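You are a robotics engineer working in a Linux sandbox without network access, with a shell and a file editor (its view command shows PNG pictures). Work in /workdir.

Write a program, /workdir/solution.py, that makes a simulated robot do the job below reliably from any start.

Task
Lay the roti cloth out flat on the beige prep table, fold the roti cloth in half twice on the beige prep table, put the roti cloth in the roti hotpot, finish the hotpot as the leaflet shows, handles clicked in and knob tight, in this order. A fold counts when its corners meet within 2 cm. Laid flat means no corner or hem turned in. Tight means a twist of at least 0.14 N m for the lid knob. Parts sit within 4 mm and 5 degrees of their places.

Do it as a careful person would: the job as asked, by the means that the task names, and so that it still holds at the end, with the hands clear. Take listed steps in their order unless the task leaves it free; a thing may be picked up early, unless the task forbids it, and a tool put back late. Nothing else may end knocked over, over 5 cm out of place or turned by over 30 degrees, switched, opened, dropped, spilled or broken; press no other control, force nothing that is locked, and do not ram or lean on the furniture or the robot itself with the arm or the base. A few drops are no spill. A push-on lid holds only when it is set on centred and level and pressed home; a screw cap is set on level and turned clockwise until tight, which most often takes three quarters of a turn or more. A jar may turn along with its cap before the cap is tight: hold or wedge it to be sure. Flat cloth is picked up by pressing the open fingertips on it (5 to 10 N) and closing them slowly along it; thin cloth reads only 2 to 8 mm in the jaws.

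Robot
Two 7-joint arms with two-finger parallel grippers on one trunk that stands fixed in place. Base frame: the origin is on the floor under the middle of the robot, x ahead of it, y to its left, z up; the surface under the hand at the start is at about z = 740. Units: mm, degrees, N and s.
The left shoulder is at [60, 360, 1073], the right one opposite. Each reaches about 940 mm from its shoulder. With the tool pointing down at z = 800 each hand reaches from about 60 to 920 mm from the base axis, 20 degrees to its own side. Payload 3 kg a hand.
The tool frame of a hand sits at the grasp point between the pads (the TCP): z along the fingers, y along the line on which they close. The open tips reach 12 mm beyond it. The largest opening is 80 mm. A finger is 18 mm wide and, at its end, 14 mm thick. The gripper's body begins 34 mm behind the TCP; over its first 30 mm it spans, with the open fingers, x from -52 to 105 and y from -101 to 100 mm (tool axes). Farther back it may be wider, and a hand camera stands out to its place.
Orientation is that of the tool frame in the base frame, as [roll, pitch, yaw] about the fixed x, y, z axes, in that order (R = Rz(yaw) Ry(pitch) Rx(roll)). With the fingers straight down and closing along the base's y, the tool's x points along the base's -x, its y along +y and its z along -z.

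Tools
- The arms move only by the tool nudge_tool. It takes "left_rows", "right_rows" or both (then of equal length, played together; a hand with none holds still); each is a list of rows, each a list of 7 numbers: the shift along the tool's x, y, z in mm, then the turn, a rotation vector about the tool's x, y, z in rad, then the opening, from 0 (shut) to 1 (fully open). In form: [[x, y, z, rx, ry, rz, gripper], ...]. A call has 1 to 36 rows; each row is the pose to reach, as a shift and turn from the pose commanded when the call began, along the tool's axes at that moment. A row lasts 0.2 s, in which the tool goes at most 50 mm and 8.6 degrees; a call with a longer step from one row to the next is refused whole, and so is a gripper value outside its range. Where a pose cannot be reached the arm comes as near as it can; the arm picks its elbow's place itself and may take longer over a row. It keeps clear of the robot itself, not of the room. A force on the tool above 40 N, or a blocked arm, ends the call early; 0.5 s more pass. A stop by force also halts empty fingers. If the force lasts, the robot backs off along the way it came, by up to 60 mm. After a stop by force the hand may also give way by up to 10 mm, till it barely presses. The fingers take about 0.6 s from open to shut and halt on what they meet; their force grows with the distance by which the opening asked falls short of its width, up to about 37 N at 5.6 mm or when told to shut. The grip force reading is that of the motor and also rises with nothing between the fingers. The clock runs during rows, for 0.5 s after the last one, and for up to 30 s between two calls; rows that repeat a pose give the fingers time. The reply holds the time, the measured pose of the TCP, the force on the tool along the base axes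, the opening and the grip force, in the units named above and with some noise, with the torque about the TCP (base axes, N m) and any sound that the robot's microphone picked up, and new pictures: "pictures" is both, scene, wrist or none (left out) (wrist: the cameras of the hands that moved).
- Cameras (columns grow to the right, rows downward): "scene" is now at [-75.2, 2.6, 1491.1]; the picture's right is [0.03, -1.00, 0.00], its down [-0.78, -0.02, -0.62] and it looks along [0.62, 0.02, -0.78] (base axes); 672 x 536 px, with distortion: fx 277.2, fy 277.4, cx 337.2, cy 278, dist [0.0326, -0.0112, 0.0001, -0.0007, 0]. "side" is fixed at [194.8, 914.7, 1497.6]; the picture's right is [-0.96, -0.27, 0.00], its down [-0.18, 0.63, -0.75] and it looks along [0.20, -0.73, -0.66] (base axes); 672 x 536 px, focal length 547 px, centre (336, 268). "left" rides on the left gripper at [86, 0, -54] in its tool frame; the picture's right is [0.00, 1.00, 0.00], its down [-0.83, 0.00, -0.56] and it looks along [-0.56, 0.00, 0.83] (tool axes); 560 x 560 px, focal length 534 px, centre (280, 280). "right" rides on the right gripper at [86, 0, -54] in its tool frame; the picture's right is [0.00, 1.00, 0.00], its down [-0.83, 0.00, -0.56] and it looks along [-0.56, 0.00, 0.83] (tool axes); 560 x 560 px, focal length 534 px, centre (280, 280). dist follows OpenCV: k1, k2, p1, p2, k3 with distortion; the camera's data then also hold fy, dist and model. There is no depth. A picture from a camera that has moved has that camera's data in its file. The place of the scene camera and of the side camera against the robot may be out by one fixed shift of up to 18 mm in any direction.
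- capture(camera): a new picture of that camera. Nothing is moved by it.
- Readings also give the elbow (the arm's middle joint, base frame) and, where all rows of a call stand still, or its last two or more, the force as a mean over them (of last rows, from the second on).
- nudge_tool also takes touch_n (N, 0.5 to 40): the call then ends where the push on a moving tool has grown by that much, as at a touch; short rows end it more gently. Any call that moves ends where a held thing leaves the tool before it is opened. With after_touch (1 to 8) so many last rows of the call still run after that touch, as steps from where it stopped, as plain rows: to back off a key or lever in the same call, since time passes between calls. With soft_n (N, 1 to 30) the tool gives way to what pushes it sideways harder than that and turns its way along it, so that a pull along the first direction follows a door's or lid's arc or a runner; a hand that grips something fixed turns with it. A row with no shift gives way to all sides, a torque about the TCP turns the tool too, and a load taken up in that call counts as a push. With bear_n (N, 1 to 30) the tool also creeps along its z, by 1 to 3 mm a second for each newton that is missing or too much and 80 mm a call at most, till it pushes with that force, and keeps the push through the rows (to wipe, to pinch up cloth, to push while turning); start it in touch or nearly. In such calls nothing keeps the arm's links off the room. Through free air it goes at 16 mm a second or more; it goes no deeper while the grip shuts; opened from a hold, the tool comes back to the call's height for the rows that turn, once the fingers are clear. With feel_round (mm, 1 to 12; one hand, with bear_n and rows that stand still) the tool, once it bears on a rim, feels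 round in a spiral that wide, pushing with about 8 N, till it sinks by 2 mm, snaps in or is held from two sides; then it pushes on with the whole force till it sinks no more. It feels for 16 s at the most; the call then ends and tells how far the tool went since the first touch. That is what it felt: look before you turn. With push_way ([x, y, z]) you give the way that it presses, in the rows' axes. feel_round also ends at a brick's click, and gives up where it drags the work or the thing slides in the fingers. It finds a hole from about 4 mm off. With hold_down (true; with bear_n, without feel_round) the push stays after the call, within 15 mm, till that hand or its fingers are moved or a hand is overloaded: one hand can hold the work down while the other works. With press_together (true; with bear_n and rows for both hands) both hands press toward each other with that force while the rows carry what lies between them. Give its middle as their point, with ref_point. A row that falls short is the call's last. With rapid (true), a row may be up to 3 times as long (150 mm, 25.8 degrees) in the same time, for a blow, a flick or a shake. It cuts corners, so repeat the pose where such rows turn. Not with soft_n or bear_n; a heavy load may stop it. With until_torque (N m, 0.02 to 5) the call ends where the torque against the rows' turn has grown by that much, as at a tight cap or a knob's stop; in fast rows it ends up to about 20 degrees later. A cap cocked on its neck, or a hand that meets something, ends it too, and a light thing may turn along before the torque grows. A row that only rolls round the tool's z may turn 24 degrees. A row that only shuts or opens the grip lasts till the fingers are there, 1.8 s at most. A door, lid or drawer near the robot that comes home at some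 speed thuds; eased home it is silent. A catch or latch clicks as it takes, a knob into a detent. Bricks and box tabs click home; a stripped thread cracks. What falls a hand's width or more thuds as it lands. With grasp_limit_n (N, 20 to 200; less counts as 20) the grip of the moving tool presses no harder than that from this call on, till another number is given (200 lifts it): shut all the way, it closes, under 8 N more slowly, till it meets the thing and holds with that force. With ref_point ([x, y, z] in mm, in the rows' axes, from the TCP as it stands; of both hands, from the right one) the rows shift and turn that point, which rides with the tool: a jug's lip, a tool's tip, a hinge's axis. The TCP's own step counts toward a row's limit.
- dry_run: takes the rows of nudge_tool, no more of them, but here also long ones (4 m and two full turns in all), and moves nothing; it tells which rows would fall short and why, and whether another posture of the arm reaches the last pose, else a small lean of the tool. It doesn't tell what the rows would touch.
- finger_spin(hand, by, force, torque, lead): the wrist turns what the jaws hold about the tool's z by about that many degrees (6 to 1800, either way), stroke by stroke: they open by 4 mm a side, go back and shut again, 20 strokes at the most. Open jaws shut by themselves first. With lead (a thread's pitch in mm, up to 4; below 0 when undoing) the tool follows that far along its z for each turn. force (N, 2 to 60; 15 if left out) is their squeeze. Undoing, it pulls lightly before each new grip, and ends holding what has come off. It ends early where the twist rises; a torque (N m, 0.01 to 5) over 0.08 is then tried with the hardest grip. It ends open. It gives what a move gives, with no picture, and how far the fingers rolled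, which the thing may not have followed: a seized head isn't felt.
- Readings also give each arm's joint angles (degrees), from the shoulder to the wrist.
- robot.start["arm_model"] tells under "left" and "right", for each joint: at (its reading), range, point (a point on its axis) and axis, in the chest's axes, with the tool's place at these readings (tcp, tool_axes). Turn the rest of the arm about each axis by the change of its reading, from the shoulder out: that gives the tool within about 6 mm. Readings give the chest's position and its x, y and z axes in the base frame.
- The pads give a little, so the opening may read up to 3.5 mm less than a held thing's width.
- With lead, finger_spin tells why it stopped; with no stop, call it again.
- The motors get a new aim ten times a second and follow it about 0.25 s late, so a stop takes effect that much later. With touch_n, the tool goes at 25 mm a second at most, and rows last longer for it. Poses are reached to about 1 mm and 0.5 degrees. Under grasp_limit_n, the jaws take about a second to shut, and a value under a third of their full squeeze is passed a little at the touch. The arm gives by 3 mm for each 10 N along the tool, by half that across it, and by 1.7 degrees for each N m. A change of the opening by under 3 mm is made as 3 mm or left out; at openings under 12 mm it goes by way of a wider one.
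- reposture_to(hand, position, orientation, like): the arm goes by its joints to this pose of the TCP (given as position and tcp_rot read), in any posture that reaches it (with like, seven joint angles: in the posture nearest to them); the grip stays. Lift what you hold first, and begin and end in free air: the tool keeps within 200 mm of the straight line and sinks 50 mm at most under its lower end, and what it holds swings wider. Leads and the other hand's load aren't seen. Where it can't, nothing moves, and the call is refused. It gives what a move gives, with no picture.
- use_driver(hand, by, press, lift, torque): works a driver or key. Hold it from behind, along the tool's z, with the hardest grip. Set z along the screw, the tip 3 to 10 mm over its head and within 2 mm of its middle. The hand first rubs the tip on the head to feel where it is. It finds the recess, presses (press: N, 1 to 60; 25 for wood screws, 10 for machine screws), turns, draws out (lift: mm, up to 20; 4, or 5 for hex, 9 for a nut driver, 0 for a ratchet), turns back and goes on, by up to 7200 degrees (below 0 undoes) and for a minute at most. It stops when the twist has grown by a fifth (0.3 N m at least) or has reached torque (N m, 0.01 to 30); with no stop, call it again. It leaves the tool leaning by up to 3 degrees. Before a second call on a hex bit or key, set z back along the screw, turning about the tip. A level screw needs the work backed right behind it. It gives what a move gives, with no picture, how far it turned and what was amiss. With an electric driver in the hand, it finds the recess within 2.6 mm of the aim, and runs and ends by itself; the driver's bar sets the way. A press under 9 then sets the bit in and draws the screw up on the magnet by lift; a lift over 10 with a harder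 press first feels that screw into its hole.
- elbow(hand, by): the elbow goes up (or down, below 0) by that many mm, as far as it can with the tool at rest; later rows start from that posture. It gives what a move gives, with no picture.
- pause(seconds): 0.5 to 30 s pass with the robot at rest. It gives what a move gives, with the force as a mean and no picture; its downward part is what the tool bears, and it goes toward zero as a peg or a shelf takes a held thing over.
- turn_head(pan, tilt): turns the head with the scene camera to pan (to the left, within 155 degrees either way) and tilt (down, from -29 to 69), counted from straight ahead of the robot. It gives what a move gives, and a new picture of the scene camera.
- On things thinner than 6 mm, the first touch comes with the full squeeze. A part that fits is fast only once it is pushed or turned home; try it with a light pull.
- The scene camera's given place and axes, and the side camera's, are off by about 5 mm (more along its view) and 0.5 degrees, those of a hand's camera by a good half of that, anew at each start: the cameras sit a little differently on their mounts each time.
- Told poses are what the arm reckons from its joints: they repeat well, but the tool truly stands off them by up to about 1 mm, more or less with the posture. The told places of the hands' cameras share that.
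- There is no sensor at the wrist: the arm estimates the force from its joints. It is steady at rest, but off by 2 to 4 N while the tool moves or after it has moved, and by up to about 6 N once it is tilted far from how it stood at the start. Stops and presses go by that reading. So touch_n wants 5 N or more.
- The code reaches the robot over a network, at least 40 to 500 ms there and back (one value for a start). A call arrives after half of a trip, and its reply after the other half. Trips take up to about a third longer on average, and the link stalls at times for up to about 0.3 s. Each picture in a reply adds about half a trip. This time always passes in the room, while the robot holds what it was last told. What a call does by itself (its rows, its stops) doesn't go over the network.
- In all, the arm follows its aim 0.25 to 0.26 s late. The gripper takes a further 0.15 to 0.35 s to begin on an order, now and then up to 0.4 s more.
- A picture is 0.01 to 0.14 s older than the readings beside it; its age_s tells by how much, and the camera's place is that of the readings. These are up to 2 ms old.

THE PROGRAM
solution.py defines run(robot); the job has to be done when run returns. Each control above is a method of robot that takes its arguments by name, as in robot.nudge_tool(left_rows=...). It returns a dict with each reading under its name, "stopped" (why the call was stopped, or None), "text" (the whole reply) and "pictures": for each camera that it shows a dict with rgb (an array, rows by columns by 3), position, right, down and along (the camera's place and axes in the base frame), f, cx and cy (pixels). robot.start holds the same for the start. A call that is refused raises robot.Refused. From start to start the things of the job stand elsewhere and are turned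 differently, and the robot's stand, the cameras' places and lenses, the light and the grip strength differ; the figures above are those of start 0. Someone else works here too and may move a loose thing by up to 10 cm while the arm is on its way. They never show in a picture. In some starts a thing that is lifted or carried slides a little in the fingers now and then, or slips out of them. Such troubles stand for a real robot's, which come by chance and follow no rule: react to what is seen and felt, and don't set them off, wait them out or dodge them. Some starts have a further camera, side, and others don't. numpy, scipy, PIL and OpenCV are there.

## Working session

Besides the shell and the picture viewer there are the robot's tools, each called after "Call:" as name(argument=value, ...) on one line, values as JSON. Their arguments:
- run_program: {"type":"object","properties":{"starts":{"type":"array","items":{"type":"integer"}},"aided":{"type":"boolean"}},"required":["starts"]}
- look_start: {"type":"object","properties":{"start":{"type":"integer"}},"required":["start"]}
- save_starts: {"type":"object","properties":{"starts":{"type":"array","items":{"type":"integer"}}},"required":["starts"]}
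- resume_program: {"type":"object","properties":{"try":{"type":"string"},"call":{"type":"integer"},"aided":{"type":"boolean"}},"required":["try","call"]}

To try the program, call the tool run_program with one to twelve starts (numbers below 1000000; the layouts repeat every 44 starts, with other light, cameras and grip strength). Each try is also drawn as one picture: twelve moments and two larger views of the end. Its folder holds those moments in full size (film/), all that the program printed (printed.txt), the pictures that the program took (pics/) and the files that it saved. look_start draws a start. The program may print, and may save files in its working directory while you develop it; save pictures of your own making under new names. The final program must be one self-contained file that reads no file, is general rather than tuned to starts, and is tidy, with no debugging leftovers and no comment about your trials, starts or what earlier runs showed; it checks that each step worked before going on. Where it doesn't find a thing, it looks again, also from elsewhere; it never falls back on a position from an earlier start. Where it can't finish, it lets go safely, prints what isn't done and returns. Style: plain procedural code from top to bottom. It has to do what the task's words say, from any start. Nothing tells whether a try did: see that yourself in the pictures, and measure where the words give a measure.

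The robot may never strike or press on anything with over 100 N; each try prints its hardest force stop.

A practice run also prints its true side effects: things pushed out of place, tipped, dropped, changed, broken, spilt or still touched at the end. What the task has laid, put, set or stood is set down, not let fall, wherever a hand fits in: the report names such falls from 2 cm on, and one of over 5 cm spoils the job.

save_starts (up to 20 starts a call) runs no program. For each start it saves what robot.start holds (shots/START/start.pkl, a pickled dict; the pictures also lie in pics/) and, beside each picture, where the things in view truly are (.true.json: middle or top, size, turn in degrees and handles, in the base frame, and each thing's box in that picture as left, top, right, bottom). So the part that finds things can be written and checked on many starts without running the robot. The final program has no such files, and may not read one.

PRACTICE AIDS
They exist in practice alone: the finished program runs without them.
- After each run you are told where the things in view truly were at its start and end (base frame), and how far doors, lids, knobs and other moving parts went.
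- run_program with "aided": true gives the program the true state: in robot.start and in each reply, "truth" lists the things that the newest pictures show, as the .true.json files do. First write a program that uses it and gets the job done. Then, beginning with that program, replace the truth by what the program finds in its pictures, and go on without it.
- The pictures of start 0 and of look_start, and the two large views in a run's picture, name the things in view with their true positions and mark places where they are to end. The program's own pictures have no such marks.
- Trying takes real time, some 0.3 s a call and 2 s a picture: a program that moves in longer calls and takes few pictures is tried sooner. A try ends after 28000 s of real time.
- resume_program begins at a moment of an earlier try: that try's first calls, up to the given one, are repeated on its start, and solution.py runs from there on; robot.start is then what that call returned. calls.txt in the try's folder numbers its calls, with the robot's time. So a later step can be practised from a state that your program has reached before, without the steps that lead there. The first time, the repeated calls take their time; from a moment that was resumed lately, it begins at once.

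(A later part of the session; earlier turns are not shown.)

```bash
cd /workdir && wc -l src/*.py && cat src/head.py src/arm.py
```

```text
  261 src/arm.py
  370 src/cloth.py
   54 src/head.py
   35 src/main.py
  279 src/pot.py
  385 src/see.py
 1384 total
"""Spread the roti cloth, fold it twice, lay it in the hotpot and finish the hotpot.

Lengths are in mm and angles in degrees, in the base frame. A pose is [x, y, z, yaw, tilt, roll]
of the TCP; with the three angles at 0 the fingers point down, close along y and have their camera at -x.
"""
import itertools

import cv2
import numpy as np
from scipy import ndimage, optimize
from scipy.spatial.distance import cdist
from scipy.spatial.transform import Rotation

HANDS = ("left", "right")
SHOULDER = {"left": np.array([60.0, 360.0, 1073.0]), "right": np.array([60.0, -360.0, 1073.0])}
SIDE_OF = {"left": 1, "right": -1}
FINGERS_DOWN = np.diag([-1.0, 1.0, -1.0])
TIP, REACH = 12.0, 698.0
CAMERA_AT = np.array([86.0, 0.0, -54.0])
CAMERA_TILT = 34.2
LOOK_FROM = {"left": 470.0, "right": 360.0}
BODY = np.array([[x, y, -34] for x in (-22, 22) for y in range(-101, 102, 25)]
                + [[-52, y, -48] for y in (-40, 0, 40)]
                + [[x, y, -45] for x in (55, 80, 105) for y in (-22, 22)]
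                + [[55 * np.cos(a), 55 * np.sin(a), z] for a in np.arange(8) * np.pi / 4 for z in (-110, -170, -230)])
PLAN = 640

TABLE = 740.0
SIDE = 275.0
CHECK = SIDE / 16
SCOOP_LEAN, OVERHANG = 58.0, 22.0
SPREADING_MOVES = 30

POT_RADIUS, STEEL_RADIUS, POT_FLOOR, POT_RIM = 132.0, 127.4, 752.0, 810.0
SOCKET_RADIUS, SOCKET_TOP, TRAY_FLOOR, SLOT_TOP = 149.0, 790.0, 745.0, 760.0
HANDLE_HEIGHT, FITTED_HANDLE_TOP, KNOB_HEIGHT, SET_KNOB_TOP = 62.0, 844.0, 29.0, 862.5
STUD_TOP, SEATED_STUD_TOP = 776.0, 839.0
RING_RADIUS, RING_BELOW_STUD = 106.8, 20.0
GRIPS = {"handle": {"below top": 6, "gap": 36, "width": 11.5, "hangs": 68, "fallen size": (48, 82, 10), "across": 66},
         "lid": {"below top": -3, "gap": 25, "width": 5.3, "hangs": 59},
         "knob": {"below top": 5.5, "gap": 54, "width": 35, "hangs": 46, "fallen size": (28, 46, 24), "across": 35}}
TILTED_GRIP_AT = 756.0

now = {}
grip = {}
world = {"tint": {hand: np.zeros(3) for hand in HANDS}, "camera error": {hand: np.zeros(3) for hand in HANDS},
         "leaflet": np.zeros((0, 2)), "pot": {"centre": np.array([550.0, 0.0]), "sockets": 0.0},
         "cloth faces": 0.0, "level in pot": POT_FLOOR + 7, "socket top": SOCKET_TOP}


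class GiveUp(Exception):
    pass


# ---------------------------------------------------------------- geometry

def unit(vector):
    return np.asarray(vector, float) / max(np.linalg.norm(vector), 1e-9)


def heading(vector):
    return float(np.degrees(np.arctan2(vector[1], vector[0])))


def toward(angle):
    return np.array([np.cos(np.radians(angle)), np.sin(np.radians(angle))])


def turned(vector, angle):
    return vector[0] * toward(angle) + vector[1] * toward(angle + 90)


def wrap(angle, period=360.0):
    return (angle + period / 2) % period - period / 2


def axes(pose):
    return Rotation.from_euler("ZYX", pose[3:6], degrees=True).as_matrix() @ FINGERS_DOWN


def bearing(hand, place):
    return heading(np.asarray(place[:2]) - SHOULDER[hand][:2])


def middle_yaw(hand, place):
    """The yaw at which the wrist has as much room to turn one way as the other."""
    return bearing(hand, place) - 45 * SIDE_OF[hand]


def make_pose(hand, place, z, yaw, tilt=0.0, roll=0.0):
    middle = middle_yaw(hand, place)
    return np.array([place[0], place[1], z, middle + wrap(yaw - middle), tilt, roll])


def tip_pose(hand, place, height, yaw, tilt=0.0, roll=0.0):
    """The pose that has the fingertips at this place, so high above the table."""
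    pose = make_pose(hand, place, TABLE + height + 7 * abs(np.sin(np.radians(tilt))), yaw, tilt, roll)
    pose[:3] -= TIP * axes(pose)[:, 2]
    return pose


def pose_from(hand, place, matrix):
    return make_pose(hand, place, place[2], *Rotation.from_matrix(matrix @ FINGERS_DOWN).as_euler("ZYX", degrees=True))


def pose_of(hand):
    return pose_from(hand, now[hand + "_position"], Rotation.from_euler("xyz", now[hand + "_tcp_rot"], degrees=True).as_matrix())


def shifted(pose, x=0.0, y=0.0, z=0.0, yaw=0.0):
    return pose + np.array([x, y, z, yaw, 0, 0])


def at_least(pose, z):
    return shifted(pose, z=max(z - pose[2], 0))


def stretch_of(hand, pose):
    """How far the wrist is from the shoulder."""
    fingers = axes(pose)[:, 2]
    wrist = pose[:3] - 207 * fingers - SHOULDER[hand]
    along = wrist @ fingers
    return np.hypot(np.linalg.norm(wrist - along * fingers) - 88, along)


def within_reach(hand, pose):
    return 255 < stretch_of(hand, pose) < REACH and abs(pose[3] - middle_yaw(hand, pose)) < 152


def leaning(hand, place, height, yaw):
    """A tip pose, leaned toward the shoulder or away from it as far as the reach calls for."""
    way = toward(bearing(hand, place) - yaw) * np.sign(500 - np.linalg.norm(place - SHOULDER[hand][:2]))
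    for lean in range(0, 52, 2):
        pose = tip_pose(hand, place, height, yaw, lean * way[0], -lean * way[1])
        if 272 < stretch_of(hand, pose) < REACH - 2:
            break
    return pose


def body_of(pose):
    return pose[:3] + BODY @ axes(pose).T


def has_room(hand, pose):
    """Whether the arm reaches the pose with its hand clear of the table, the pot and the leaflet."""
    fingers = pose[:3] + np.array([[0, y, TIP] for y in (-45, 0, 45)]) @ axes(pose).T
    body = body_of(pose)
    points = np.vstack([body, fingers])
    radial, lateral = np.abs(turned_all(points[:, :2] - world["pot"]["centre"], -world["pot"]["sockets"])).T
    in_pot = (np.hypot(radial, lateral) < POT_RADIUS + 14) & (points[:, 2] < POT_RIM + 8)
    in_socket = (radial < SOCKET_RADIUS + 26) & (lateral < 48) & (points[:, 2] < world["socket top"] + 8)
    past_foot = points[:, None, 0] - 0.55 * (points[:, None, 2] - TABLE) - world["leaflet"][:, 0]
    in_leaflet = (past_foot > -14) & (np.abs(points[:, None, 1] - world["leaflet"][:, 1]) < 25)
    return within_reach(hand, pose) and body[:, 2].min() > TABLE + 8 and not (in_pot.any() or in_socket.any() or in_leaflet.any())


def turned_all(points, angle):
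    return points @ np.array([toward(angle), toward(angle + 90)])


def hands_apart(poses):
    return cdist(body_of(poses["left"]), body_of(poses["right"])).min() > 20


# ---------------------------------------------------------------- moving the arms

def gap_of(hand):
    return now[hand + "_finger_gap"]


def play(robot, tracks, gaps=None, **options):
    """Play a pose a row for each hand, with a finger gap a row if given. Tells whether nothing stopped it."""
    count = len(next(iter(tracks.values())))
    base = {hand: pose_of(hand) for hand in tracks}
    for first in range(0, count, 36):
        rows = {}
        for hand, track in tracks.items():
            frame, rows[hand + "_rows"] = axes(base[hand]), []
            for index in range(first, min(first + 36, count)):
                grip[hand] = grip[hand] if gaps is None else gaps[index]
                shift = frame.T @ (track[index][:3] - base[hand][:3])
                turn = Rotation.from_matrix(frame.T @ axes(track[index])).as_rotvec()
                rows[hand + "_rows"].append([*map(float, shift), *map(float, turn), float(grip[hand]) / 80])
            base[hand] = track[index]
        now.update(robot.nudge_tool(**rows, **options))
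        if now["stopped"]:
            return False
    return True


def move(robot, paths, step=45.0, hold=0, gap=None, **options):
    """Move the hands together through their waypoints. Tells whether they arrived."""
    paths = {hand: np.vstack([pose_of(hand), path]) for hand, path in paths.items()}
    legs = np.max([np.maximum(np.linalg.norm(np.diff(path[:, :3], axis=0), axis=1) / step,
                              np.abs(np.diff(path[:, 3:], axis=0)).sum(axis=1) / 8.2) for path in paths.values()], axis=0)
    marks = np.concatenate([[0], np.cumsum(np.ceil(legs + 1e-6))])
    ticks = np.concatenate([np.arange(1, marks[-1]), [marks[-1] - 0.25] * int(legs[-1] > 1), [marks[-1]] * (1 + hold)])
    tracks = {hand: np.column_stack([np.interp(ticks, marks, column) for column in path.T]) for hand, path in paths.items()}
    free = play(robot, tracks, None if gap is None else [gap] * len(ticks), **options)
    misses = [pose_of(hand) - path[-1] for hand, path in paths.items()]
    return free and all(np.linalg.norm(miss[:3]) < 12 and np.abs(wrap(miss[3:])).max() < 5 for miss in misses)


def rise(robot, hands, by):
    return move(robot, {hand: [shifted(pose_of(hand), z=by)] for hand in hands})


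def repose(robot, hand, pose):
    """Go to a pose by the joints, with the elbow over the line from the shoulder to the hand."""
    swing = -SIDE_OF[hand] * bearing(hand, pose)
    orientation = Rotation.from_matrix(axes(pose)).as_euler("xyz", degrees=True)
    try:
        now.update(robot.reposture_to(hand=hand, position=pose[:3].tolist(), orientation=orientation.tolist(),
                                      like=[swing, 0, 0, 120, 0, 60, swing + SIDE_OF[hand] * float(pose[3])]))
    except robot.Refused:
        return False
    return True


def go_high(robot, hand, pose, gap=None):
    """Go up clear of the things and on to a pose high over the table, and end with the elbow up."""
    for _ in range(3):
        arrived = move(robot, {hand: [at_least(pose_of(hand), 890), pose]}, gap=gap)
        joints = now[hand + "_joint angles"]
        if arrived and abs(joints[2]) < 50 and abs(joints[4]) < 90:
            return True
        if pose_of(hand)[2] > 870 and repose(robot, hand, pose) or arrived:
            return True
    return False


def park(robot, hand):
    go_high(robot, hand, make_pose(hand, [400, 560 * SIDE_OF[hand]], 1020, -90 * SIDE_OF[hand]))


def descend(robot, poses, gap):
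    """Bring the hands down on these poses from straight above."""
    above = {hand: [at_least(pose_of(hand), 800), at_least(pose, min(pose_of(hand)[2], 885)), shifted(pose, z=10)]
             for hand, pose in poses.items()}
    return move(robot, above, gap=gap) and move(robot, {hand: [pose] for hand, pose in poses.items()})


def set_gap(robot, hand, gap):
    play(robot, {hand: [pose_of(hand)] * 2}, [gap] * 2)
    return gap_of(hand)


# ---------------------------------------------------------------- looking

def glance(robot, hand, aim):
    """A picture from where the hand is, with the camera's error of mounting and its colour cast taken out."""
    now.update(robot.capture(camera=hand))
    picture, error = now["pictures"][hand], world["camera error"][hand]
    view = {name: np.array(picture[name], float) for name in ("position", "right", "down", "along", "f", "cx", "cy")}
    view.update(aim=aim, yaw=pose_of(hand)[3], planes=colour_planes(picture["rgb"]))
    view["position"] -= [*turned(error, view["yaw"]), error[2]]
    view["planes"] -= world["tint"][hand]
    view["clear"] = np.ones(view["planes"].shape[:2], np.uint8)
    for finger in (-1, 1):
        column = int(view["cx"] + finger * (2.6 * gap_of(hand) + 35))
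        cv2.rectangle(view["clear"], (column - 80, 412), (column + 80, 560), 0, -1)
    return view


def look(robot, hand, place, z, turn=None):
    """A picture straight down on a place at the level z."""
    if turn is None:
        turn = np.interp(np.linalg.norm(place - SHOULDER[hand][:2]), [350, 620], [85, 175])
    pose = make_pose(hand, place, z + LOOK_FROM[hand], bearing(hand, place) - turn * SIDE_OF[hand], CAMERA_TILT)
    pose[:3] -= axes(pose) @ CAMERA_AT
    go_high(robot, hand, pose, gap=80 if grip[hand] else 0)
    return glance(robot, hand, place)


def measure_tint(robot, hand, place):
    world["tint"][hand] += table_tint(look(robot, hand, np.asarray(place, float), TABLE + 30)["planes"])


def locate(robot, hand, name, finder, likely, z, within=12.0):
    """Find a thing and look straight down on it. The search begins at the likely place and spreads over the table."""
    grid = [np.array([x, y]) for x in (400.0, 620.0) for y in SIDE_OF[hand] * np.arange(-100.0, 750, 200)]
    for place in [np.asarray(likely, float)] + sorted(grid, key=lambda spot: np.linalg.norm(spot - likely)):
        for _ in range(4):
            found = finder(look(robot, hand, place, z))
            if found is None:
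                break
            if np.linalg.norm(found["centre"] - place) < (within if found.get("whole", True) else 20):
                return found
            place = found["centre"]
        else:
            return found
    raise GiveUp(f"the {name} is not to be seen")


def calibrate(robot, hand, finder, place, z):
    """Find how far the camera sits off sideways, from one thing seen with the hand turned both ways."""
    for turns in ((-70, 100), (-20, 150)):
        views = [look(robot, hand, place, z, turn) for turn in turns]
        seen = [finder(view) for view in views]
        if all(seen):
            frames = [np.column_stack([toward(view["yaw"]), toward(view["yaw"] + 90)]) for view in views]
            error = np.linalg.solve(frames[0] - frames[1], seen[0]["centre"] - seen[1]["centre"])
            if np.linalg.norm(error) < 15:
                world["camera error"][hand][:2] += error
                return seen[0]["centre"] - frames[0] @ error
    raise GiveUp(f"the {hand} camera can't be checked")


def locate_pot(robot, hand):
    """Find the pot anew; the size of its rim in the picture corrects the camera's height."""
    world["pot"] = locate(robot, hand, "hotpot", find_pot, world["pot"]["centre"], POT_RIM, within=25)
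    world["camera error"][hand][2] += LOOK_FROM[hand] * (1 - STEEL_RADIUS / world["pot"]["radius"])
    return world["pot"]
```

```bash
cd /workdir && cat src/see.py
```

```text
# ---------------------------------------------------------------- pictures

def colour_planes(rgb):
    """Log green over red, log blue over green and log brightness."""
    logs = np.log(cv2.GaussianBlur(rgb.astype(np.float32), (0, 0), 0.9) + 4)
    return np.dstack([logs[..., 1] - logs[..., 0], logs[..., 2] - logs[..., 1], logs.mean(axis=2)])


def table_tint(planes):
    """The commonest colour of the brighter half of a picture."""
    bright = planes[planes[..., 2] > np.median(planes[..., 2])]
    counts = np.histogram2d(bright[:, 0], bright[:, 1], bins=120, range=[[-0.3, 0.3]] * 2)[0]
    peak = np.unravel_index(cv2.GaussianBlur(counts, (0, 0), 2).argmax(), counts.shape)
    return np.array([peak[0] * 0.005 - 0.2975, peak[1] * 0.005 - 0.2975, 0.0])


def plan_of(view, z):
    """The picture laid onto the level z, one pixel a millimetre, columns along x and rows along y."""
    origin = view["position"][:2] + view["along"][:2] * (z - view["position"][2]) / view["along"][2] - PLAN / 2
    x, y = np.meshgrid(origin[0] + np.arange(PLAN), origin[1] + np.arange(PLAN))
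    rays = np.dstack([x, y, np.full_like(x, z)]) - view["position"]
    column = (view["cx"] - 0.5 + view["f"] * (rays @ view["right"]) / (rays @ view["along"])).astype(np.float32)
    row = (view["cy"] - 0.5 + view["f"] * (rays @ view["down"]) / (rays @ view["along"])).astype(np.float32)
    green, blue, light = cv2.split(cv2.remap(view["planes"], column, row, cv2.INTER_LINEAR))
    seen = cv2.remap(view["clear"], column, row, cv2.INTER_NEAREST) > 0
    return {"origin": origin, "x": x, "y": y, "green": green, "blue": blue, "light": light, "seen": seen}


def sample(image, plan, points):
    at = np.asarray(points) - plan["origin"]
    return ndimage.map_coordinates(np.asarray(image, np.float32), [at[..., 1], at[..., 0]], order=1)


def disc(radius):
    return cv2.getStructuringElement(cv2.MORPH_ELLIPSE, (2 * radius + 1, 2 * radius + 1))


def grown(mask, radius):
    change = cv2.dilate if radius > 0 else cv2.erode
    return change(mask.astype(np.uint8), disc(abs(radius))) > 0


def largest(mask):
    labels, count = ndimage.label(mask)
    return labels == 1 + np.bincount(labels.ravel())[1:].argmax() if count else mask


def outline_of(mask, plan):
    contour = max(cv2.findContours(mask.astype(np.uint8), cv2.RETR_EXTERNAL, cv2.CHAIN_APPROX_NONE)[0], key=len)
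    points = contour[:, 0] + plan["origin"]
    lengths = np.concatenate([[0], np.cumsum(np.linalg.norm(np.diff(points, axis=0), axis=1))])
    steps = np.arange(0, lengths[-1], 1.0)
    even = np.column_stack([np.interp(steps, lengths, column) for column in points.T])
    return ndimage.gaussian_filter1d(even[::-1], 1.5, axis=0, mode="wrap")


def bare_table(plan):
    return plan["seen"] & (np.abs(plan["green"] + plan["blue"]) < 0.045) & (np.abs(plan["green"]) < 0.04)


def redness(plan, full=0.3):
    return (plan["seen"] * (plan["blue"] > -0.1) * np.clip(-plan["green"] / full, 0, 1)).astype(np.float32)


# ---------------------------------------------------------------- finding the things

def find_table_corner(view):
    """Where the table's front edge meets its left edge."""
    plan = plan_of(view, TABLE)
    smooth = ndimage.gaussian_gradient_magnitude(plan["light"], 1.5) < 0.035
    table = ndimage.binary_fill_holes(grown(largest(grown(bare_table(plan) & smooth, -3)), 5))
    corner, light, seen = [], np.exp(plan["light"]), grown(plan["seen"], -12)
    for axis, way in ((0, lambda image: image), (1, lambda image: image.T[:, ::-1])):
        first = way(table).argmax(axis=1)
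        lines = np.flatnonzero(way(table).any(axis=1) & way(seen)[np.arange(PLAN), first])
        if len(lines) < 60:
            return None
        edge = int(np.median(first[lines]))
        lines = lines[np.abs(first[lines] - edge) < 5]
        if len(lines) < 50:
            return None
        rises = np.diff(np.median(way(light)[lines, edge - 7:edge + 8], axis=0)).clip(0) ** 2
        edge += rises @ (np.arange(14) - 6.5) / rises.sum()
        corner.append(plan["origin"][axis] + (PLAN - 1 - edge if axis else edge))
    return {"centre": np.array(corner)}


def ring_kernel(inner, outer):
    radius = np.hypot(*np.mgrid[-150:151, -150:151])
    ring = ((radius >= inner) & (radius <= outer)).astype(np.float32)
    return ring / ring.sum()


def fit_circle(plan, image, centre, radii):
    """The circle along the steepest rise of the image outward, and the share of rays that agree with it."""
    ways = np.array([toward(angle) for angle in range(0, 360, 3)])
    steps = np.arange(radii[0], radii[1], 0.25)
    rays = centre + steps[None, :, None] * ways[:, None]
    rises = ndimage.gaussian_filter1d(sample(image, plan, rays), 3, axis=1, order=1)
    good = (sample(plan["seen"], plan, rays).min(axis=1) > 0.99) & (rises.max(axis=1) > 0.3 * np.median(rises.max(axis=1)))
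    points = rays[np.arange(len(ways)), rises.argmax(axis=1)][good]
    if len(points) < 30:
        return centre, 0.0, 0.0
    fit = optimize.least_squares(lambda c: np.linalg.norm(points - c[:2], axis=1) - c[2],
                                 [*centre, np.median(np.linalg.norm(points - centre, axis=1))], loss="cauchy", f_scale=0.6)
    return fit.x[:2], fit.x[2], (np.abs(fit.fun) < 1.5).sum() / len(ways)


def best_match(plan, image, kernel):
    _, score, _, at = cv2.minMaxLoc(cv2.filter2D(image, -1, kernel, borderType=cv2.BORDER_CONSTANT))
    return score, plan["origin"] + at


def find_pot(view):
    """The middle of the open pot's rim and the heading of its sockets."""
    plan = plan_of(view, POT_RIM)
    score, centre = best_match(plan, redness(plan), ring_kernel(127, 132) - ring_kernel(105, 122))
    centre, radius, share = fit_circle(plan, -plan["green"], centre, (117, 134))
    if score < 0.2 or share < 0.25 or abs(radius - STEEL_RADIUS) > 5:
        return None
    plan = plan_of(view, SOCKET_TOP)
    angles = np.arange(0, 180, 0.25)
    block = np.array([[side * r, t] for side in (-1, 1) for r in (152, 156, 158.5) for t in range(-32, 33, 2)])
    beside = np.array([[side * r, t] for side in (-1, 1) for r in (152, 156, 158.5) for t in (-40, -38, -36, 36, 38, 40)])
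    red = cv2.GaussianBlur(redness(plan, 0.4), (0, 0), 1.0)
    inside, outside = (sample(red, plan, centre + np.array([turned_all(part, a) for a in angles])).mean(axis=1)
                       for part in (block, beside))
    return {"centre": centre, "sockets": angles[(inside - 0.5 * outside).argmax()], "radius": radius}


def fit_ring(cameras, rays):
    """The lid whose cream ring these rays graze: the top of its stud and its upward normal."""
    def misses(lid):
        normal = unit([*lid[3:], 1])
        points = cameras + rays * (((lid[:3] - cameras) @ normal) / (rays @ normal))[:, None]
        return np.append(np.linalg.norm(points - lid[:3], axis=1) - RING_RADIUS, 200 * lid[3:])

    fit = optimize.least_squares(misses, [*(cameras + rays).mean(axis=0), 0, 0], loss="soft_l1", f_scale=0.5, x_scale=[1, 1, 1, 0.01, 0.01])
    normal = unit([*fit.x[3:], 1])
    stud = fit.x[:3] + RING_BELOW_STUD * normal
    if np.median(np.abs(fit.fun)) > 2.5 or not TABLE < stud[2] < TABLE + 170:
        return None
    return {"centre": stud[:2], "top": stud[2], "normal": normal, "cameras": cameras, "rays": rays}


def find_lid(view):
    """The lid, by the edge of the red disc inside its ring. One view tells its tilt only roughly."""
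    plan = plan_of(view, POT_RIM)
    red = ndimage.binary_fill_holes(largest(grown(plan["seen"] & (plan["green"] < -0.25) & (plan["blue"] > -0.15), -2)))
    if red.sum() < 12000:
        return None
    edge = outline_of(grown(red, 2), plan)[::4]
    edge = edge[sample(grown(plan["seen"], -6), plan, edge) > 0.99]
    cameras = np.tile(view["position"], (len(edge), 1))
    return fit_ring(cameras, np.insert(edge, 2, POT_RIM, axis=1) - cameras) if len(edge) > 50 else None


def wood(plan):
    return plan["seen"] & (plan["green"] < -0.08) & (plan["blue"] < -0.17)


def find_tray(view):
    plan = plan_of(view, TABLE + 8)
    tray = largest(grown(grown(wood(plan), -2), 4))
    return {"centre": plan["origin"] + cv2.minAreaRect(cv2.findNonZero(tray.astype(np.uint8)))[0]} if tray.sum() > 4000 else None


def cream_plan(view, height):
    """A plan at this height over the table. Its contrast tells how much brighter a cream spot is than the cream round it."""
    plan = plan_of(view, TABLE + height)
    cream = plan["seen"] & (np.hypot(plan["green"], plan["blue"] + 0.025) < 0.07) & (plan["x"] > world["front"] - 30)
    total, share = (cv2.GaussianBlur(image.astype(np.float32), (0, 0), 18) for image in (cream * plan["light"], cream))
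    return {**plan, "contrast": np.where(cream, plan["light"] - total / np.maximum(share, 1e-3), -1.0),
            "tray": cv2.blur(wood(plan).astype(np.float32), (61, 61)) > 0.3}


def seen_at(view, place, level, z):
    """Where a thing at the level z stands that a plan at another level shows at this place, and its scale."""
    camera = view["position"]
    scale = (camera[2] - z) / (camera[2] - level)
    return camera[:2] + scale * (place - camera[:2]), scale


def ground_at(plan, place, tray):
    """The level on which a part rests: in the pot, on the tray, where it is given, or on the table."""
    if np.linalg.norm(place - world["pot"]["centre"]) < POT_RADIUS:
        return world["level in pot"]
    column, row = (place - plan["origin"]).astype(int)
    return tray if plan["tray"][row, column] else TABLE


def cream_patches(view, height):
    """Boxes round the cream patches above each of many levels of contrast, taken as tops of parts of this height.
    A patch's bulge leads from the middle of its box to its middle of area. Fitted handles are left out."""
    plan, patches = cream_plan(view, height), []
    sockets = world["pot"]["centre"] + SOCKET_RADIUS * np.outer([1, -1], toward(world["pot"]["sockets"]))
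    for level in np.arange(-0.4, 0.5, 0.02):
        mask = grown(grown(plan["contrast"] > level, -1), 1).astype(np.uint8)
        for contour in cv2.findContours(mask, cv2.RETR_LIST, cv2.CHAIN_APPROX_SIMPLE)[0]:
            area, (at, size, angle) = -cv2.contourArea(contour, True), cv2.minAreaRect(contour)
            place = plan["origin"] + at
            if 400 < area < 3000 and cdist([seen_at(view, place, TABLE + height, FITTED_HANDLE_TOP)[0]], sockets).min() > 20:
                top, moments = height + ground_at(plan, place, TRAY_FLOOR), cv2.moments(contour)
                centre, scale = seen_at(view, place, TABLE + height, top)
                patches.append({"centre": centre, "top": top, "length": scale * max(size), "width": scale * min(size),
                                "heading": angle + 90 * (size[0] < size[1]), "fill": area / np.prod(size),
                                "bulge": np.array([moments["m10"], moments["m01"]]) / area - at})
    return patches


def nearest_part(view, kind, patches):
    """Of the patches that keep their shape over several levels of contrast, the one nearest to the view's aim."""
    for patch in sorted(patches, key=lambda patch: np.linalg.norm(patch["centre"] - view["aim"])):
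        same = [other for other in patches if np.linalg.norm([*(other["centre"] - patch["centre"]), other["length"] - patch["length"]]) < 6]
        if len(same) > 2:
            part = {name: np.mean([other[name] for other in same], axis=0) for name in ("centre", "top", "bulge")}
            turn = np.mean([wrap(other["heading"] - patch["heading"], 180) for other in same])
            return {**part, "kind": kind, "heading": patch["heading"] + turn}
    return None


def find_flat_handle(view):
    """The opening of a handle that lies flat, found by its outline. It heads toward its top bar."""
    plan, (y, x), matches = cream_plan(view, 18), np.mgrid[-45:46, -45:46], []
    image = np.where(plan["contrast"] == -1, -2, np.clip(plan["contrast"] / 0.12, -1, 1)).astype(np.float32)
    for angle in range(0, 360, 4):
        up, aside = np.moveaxis(turned_all(np.dstack([x, y]), -angle), 2, 0)
        loop = (np.abs(up - 4) < 23.5) & (np.abs(aside) < 34) & ~((np.abs(up) < 15.5) & (np.abs(aside) < 26))
        body = loop | (np.abs(up + 26) < 8) & (np.abs(aside) < 25)
        halo = grown(body, 5) & ~grown(body, 1)
        matches.append((*best_match(plan, image, body / body.sum() - halo / halo.sum()), angle))
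    score, place, angle = max(matches, key=lambda match: match[0])
    top = ground_at(plan, place, SLOT_TOP) + 12
    return {"kind": "flat handle", "centre": seen_at(view, place, TABLE + 18, top)[0], "top": top, "heading": angle, "score": score}


def find_handle(view):
    """A handle that is not yet in a socket, whether it stands upright, lies flat or is askew."""
    patches = cream_patches(view, HANDLE_HEIGHT)
    upright = [patch for patch in patches if 61 < patch["length"] < 72 and patch["width"] < 17 and patch["fill"] > 0.8]
    askew = [patch for patch in patches if 45 < patch["length"] < 75 and patch["width"] < 45 and patch["fill"] > 0.6
             and np.linalg.norm(patch["centre"] - view["aim"]) < 150]
    return nearest_part(view, "handle", upright) or find_flat_handle(view) or nearest_part(view, "askew handle", askew)


def find_knob(view):
    """The knob. Upright it shows a plain round top; on its side it heads across its groove, toward its wider end."""
    knob = nearest_part(view, "knob", [patch for patch in cream_patches(view, KNOB_HEIGHT)
                                       if 24 < patch["width"] and patch["length"] < min(42, patch["width"] + 9) and 0.6 < patch["fill"] < 0.86])
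    if knob is None:
        return None
    plan = plan_of(view, knob["top"])
    rows, columns = np.gradient(plan["light"])
    slopes = (columns + 1j * rows)[np.hypot(plan["x"] - knob["centre"][0], plan["y"] - knob["centre"][1]) < 11]
    if np.std(slopes) > 0.02:
        axis = np.angle(np.sum(slopes ** 2), deg=True) / 2
        return {**knob, "kind": "fallen knob", "heading": axis + 180 * (knob["bulge"] @ toward(axis) < 0)}
    centre, _, share = fit_circle(plan, -plan["light"], knob["centre"], (12, 22))
    return {**knob, "centre": centre, "share": share}


def leaflet_foot(view):
    """Points along the near edge of what stands behind the cloth and the pot."""
    plan = plan_of(view, TABLE)
    cloth = cloth_mask(plan)[0]
    from_pot = np.hypot(plan["x"] - world["pot"]["centre"][0], plan["y"] - world["pot"]["centre"][1])
    other = plan["seen"] & ~bare_table(plan) & (from_pot > 205)
    if cloth is not None:
        other &= ~grown(cloth, 4)
    other = grown(grown(other & (plan["x"] > world["pot"]["centre"][0] + POT_RADIUS), -4), 4)
    lines = np.flatnonzero(other.any(axis=1))[::8]
    return plan["origin"] + np.column_stack([other.argmax(axis=1)[lines], lines])


def cloth_mask(plan):
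    shade = cv2.GaussianBlur(plan["green"] - plan["blue"], (0, 0), 1.0)
    cool = cv2.GaussianBlur(plan["green"] + plan["blue"], (0, 0), 1.2)
    dark = grown(grown(plan["seen"] & (plan["green"] > 0.3) & (shade > 0.4), -1), 1)
    dark &= largest(grown(dark, 25))
    if dark.sum() < 400:
        return None, None
    bright = plan["seen"] & (plan["light"] - np.median(plan["light"][dark]) > 0.3)
    tinted = (shade > 0.045) & (plan["green"] > 0.05) & (cool > 0.06) & (bright | (plan["seen"] & (shade > 0.2)))
    tinted = dark | (grown(grown(tinted, -2), 2) & grown(dark, 34))
    on_table = ((plan["x"] > world["front"]) & (plan["y"] < world["left edge"])
                & (np.hypot(plan["x"] - world["pot"]["centre"][0], plan["y"] - world["pot"]["centre"][1]) > POT_RADIUS + 10))
    white = (cool > 0.043) & (shade > -0.07) & bright & on_table & grown(tinted, 19)
    mask = ndimage.binary_fill_holes(largest(grown(grown(tinted | white, 1), -4)))
    return grown(mask, 3), tinted


def corner_at(plan, mask, levels, outline, index):
    """A bend of the outline, with a fit that tells how well its shape and checks match a corner of the cloth."""
    hems, anchors, bows = [], [], []
    for sign in (1, -1):
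        points = outline[(index + sign * np.arange(6, 32)) % len(outline)]
        hems.append(unit(points[-6:].mean(axis=0) - points[:6].mean(axis=0)))
        anchors.append(points.mean(axis=0))
        bows.append(np.std(points @ turned(hems[-1], 90)))
    best = {"fit": 0.0, "tip": outline[index], "out": heading(-hems[0] - hems[1]), "kind": None}
    if not 50 < wrap(heading(hems[1]) - heading(hems[0])) < 120:
        return best
    tip = anchors[0] + hems[0] * np.linalg.solve(np.column_stack([hems[0], -hems[1]]), anchors[1] - anchors[0])[0]
    blunt = np.linalg.norm(outline - tip, axis=1).min()
    flaws = 0.04 * max(blunt - 3.5, 0) + 0.15 * max(max(bows) - 0.7, 0)
    cells = np.array([k + part for k in range(3) for part in (0.22, 0.5, 0.78)])
    u, v = np.meshgrid(cells, cells, indexing="ij")
    for short_u, short_v in itertools.product((1.03, 0.95, 0.87), repeat=2):
        points = tip + CHECK * (short_u * u[..., None] * hems[0] + short_v * v[..., None] * hems[1])
        seen, inside = sample(levels, plan, points), sample(mask, plan, points)
        for odd_u, odd_v in itertools.product((0, 1), repeat=2):
            wanted = (u.astype(int) + odd_u) % 2 + (v.astype(int) + odd_v) % 2
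            agree = inside * (np.abs(seen - wanted) < 0.5)
            fit = 0.7 * agree[:6, :6].mean() + 0.3 * agree.mean() - flaws
            if fit > best["fit"]:
                best.update(fit=fit, tip=tip, kind=(odd_u, odd_v), blunt=blunt)
    return best


def find_cloth(view, z=TABLE + 2):
    """The cloth's outline and its bends. A bend's kind tells which of its two hems begin in a green stripe."""
    plan = plan_of(view, z)
    mask, tinted = cloth_mask(plan)
    if mask is None:
        return None
    outline = outline_of(mask, plan)
    ahead, behind = np.roll(outline, -18, axis=0) - outline, outline - np.roll(outline, 18, axis=0)
    bend = wrap(np.degrees(np.arctan2(ahead[:, 1], ahead[:, 0]) - np.arctan2(behind[:, 1], behind[:, 0])))
    bend = ndimage.gaussian_filter1d(bend, 2, mode="wrap")
    peaks = np.flatnonzero((bend >= min(40, bend.max())) & (bend == ndimage.maximum_filter1d(bend, 41, mode="wrap")))
    levels = np.interp(plan["green"] - plan["blue"], [-0.025, 0.08, 0.2, 0.55], [0, 1, 1.2, 2])
    return {"plan": plan, "mask": mask, "tinted": tinted, "levels": levels, "outline": outline, "area": mask.sum() / SIDE ** 2,
            "even": evenness(plan, mask, levels),
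            "centre": np.array([plan["x"][mask].mean(), plan["y"][mask].mean()]),
            "whole": not (grown(mask, 4) & ~plan["seen"]).any(),
            "bends": [corner_at(plan, mask, levels, outline, index) for index in peaks]}


def box_of(cloth):
    """The smallest rectangle round the green of a folded cloth. It faces the way of the side that has the corners,
    and the ends of its middle line are taken level with the ends of that side."""
    middle, size, angle = cv2.minAreaRect(cv2.findNonZero((cloth["tinted"] & cloth["mask"]).astype(np.uint8)))
    quarters = round((world["cloth faces"] - angle) / 90)
    centre, faces = cloth["plan"]["origin"] + middle, angle + 90 * quarters
    across, along = turned_all(cloth["outline"] - centre, -faces).T
    ends = [np.median(along[(np.abs(across - 0.28 * min(size)) < 19) & (side * along > 0)]) for side in (-1, 1)]
    return {"centre": centre, "faces": faces, "width": size[quarters % 2], "length": size[1 - quarters % 2],
            "ends": centre + np.outer(ends, toward(faces + 90))}


def lies_true(cloth, columns, slack=6):
    """Whether the cloth is folded to so many columns of eight checks, with its top layer even from edge to edge."""
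    box, (u, v) = box_of(cloth), np.meshgrid(np.arange(columns), np.arange(8))
    cells, wrong = CHECK * np.dstack([u - u.mean(), v - v.mean()]), []
    for shift in itertools.product(range(-slack, slack + 1, 2), repeat=2):
        seen = sample(cloth["levels"], cloth["plan"], box["centre"] + turned_all(cells + shift, box["faces"] + 90))
        wrong += [(np.abs(seen - (u + odd_u) % 2 - (v + odd_v) % 2) > 0.5).sum() for odd_u, odd_v in itertools.product((0, 1), repeat=2)]
    return min(wrong) < 4 and max(abs(box["length"] - columns * CHECK), abs(box["width"] - 8 * CHECK)) < 2 * slack + 1


def evenness(plan, mask, levels):
    """How truly the checks around each point keep their size and their right angle: about 1 where the cloth is smooth."""
    def around(image):
        return cv2.GaussianBlur((image * mask)[::4, ::4].astype(np.float32), (0, 0), 4.5)

    waves = []
    for angle in range(0, 180, 10):
        phase = np.pi / CHECK * (plan["x"] * toward(angle)[0] + plan["y"] * toward(angle)[1])
        waves.append(np.hypot(*(around((levels - 1) * part(phase)) for part in (np.cos, np.sin))))
    even = np.pi * np.minimum(waves[:9], waves[9:]).max(axis=0) / np.maximum(around(mask), 0.6)
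    return cv2.resize(even, (PLAN, PLAN)) * mask


def best_square(cloth):
    """The middle and the heading of the full-sized square that runs along the most of the cloth's outline."""
    squares = []
    for angle in np.arange(0, 90, 1.5):
        points = turned_all(cloth["outline"], -angle)
        low, high = np.percentile(points, [2, 98], axis=0)
        for middle in itertools.product(*zip(low + SIDE / 2 - 1, high - SIDE / 2 + 1)):
            off = np.abs(points - middle).max(axis=1) - SIDE / 2
            squares.append((np.exp(-(off / 4) ** 2).sum(), turned(middle, angle), angle))
    return max(squares, key=lambda square: square[0])[1:]
```

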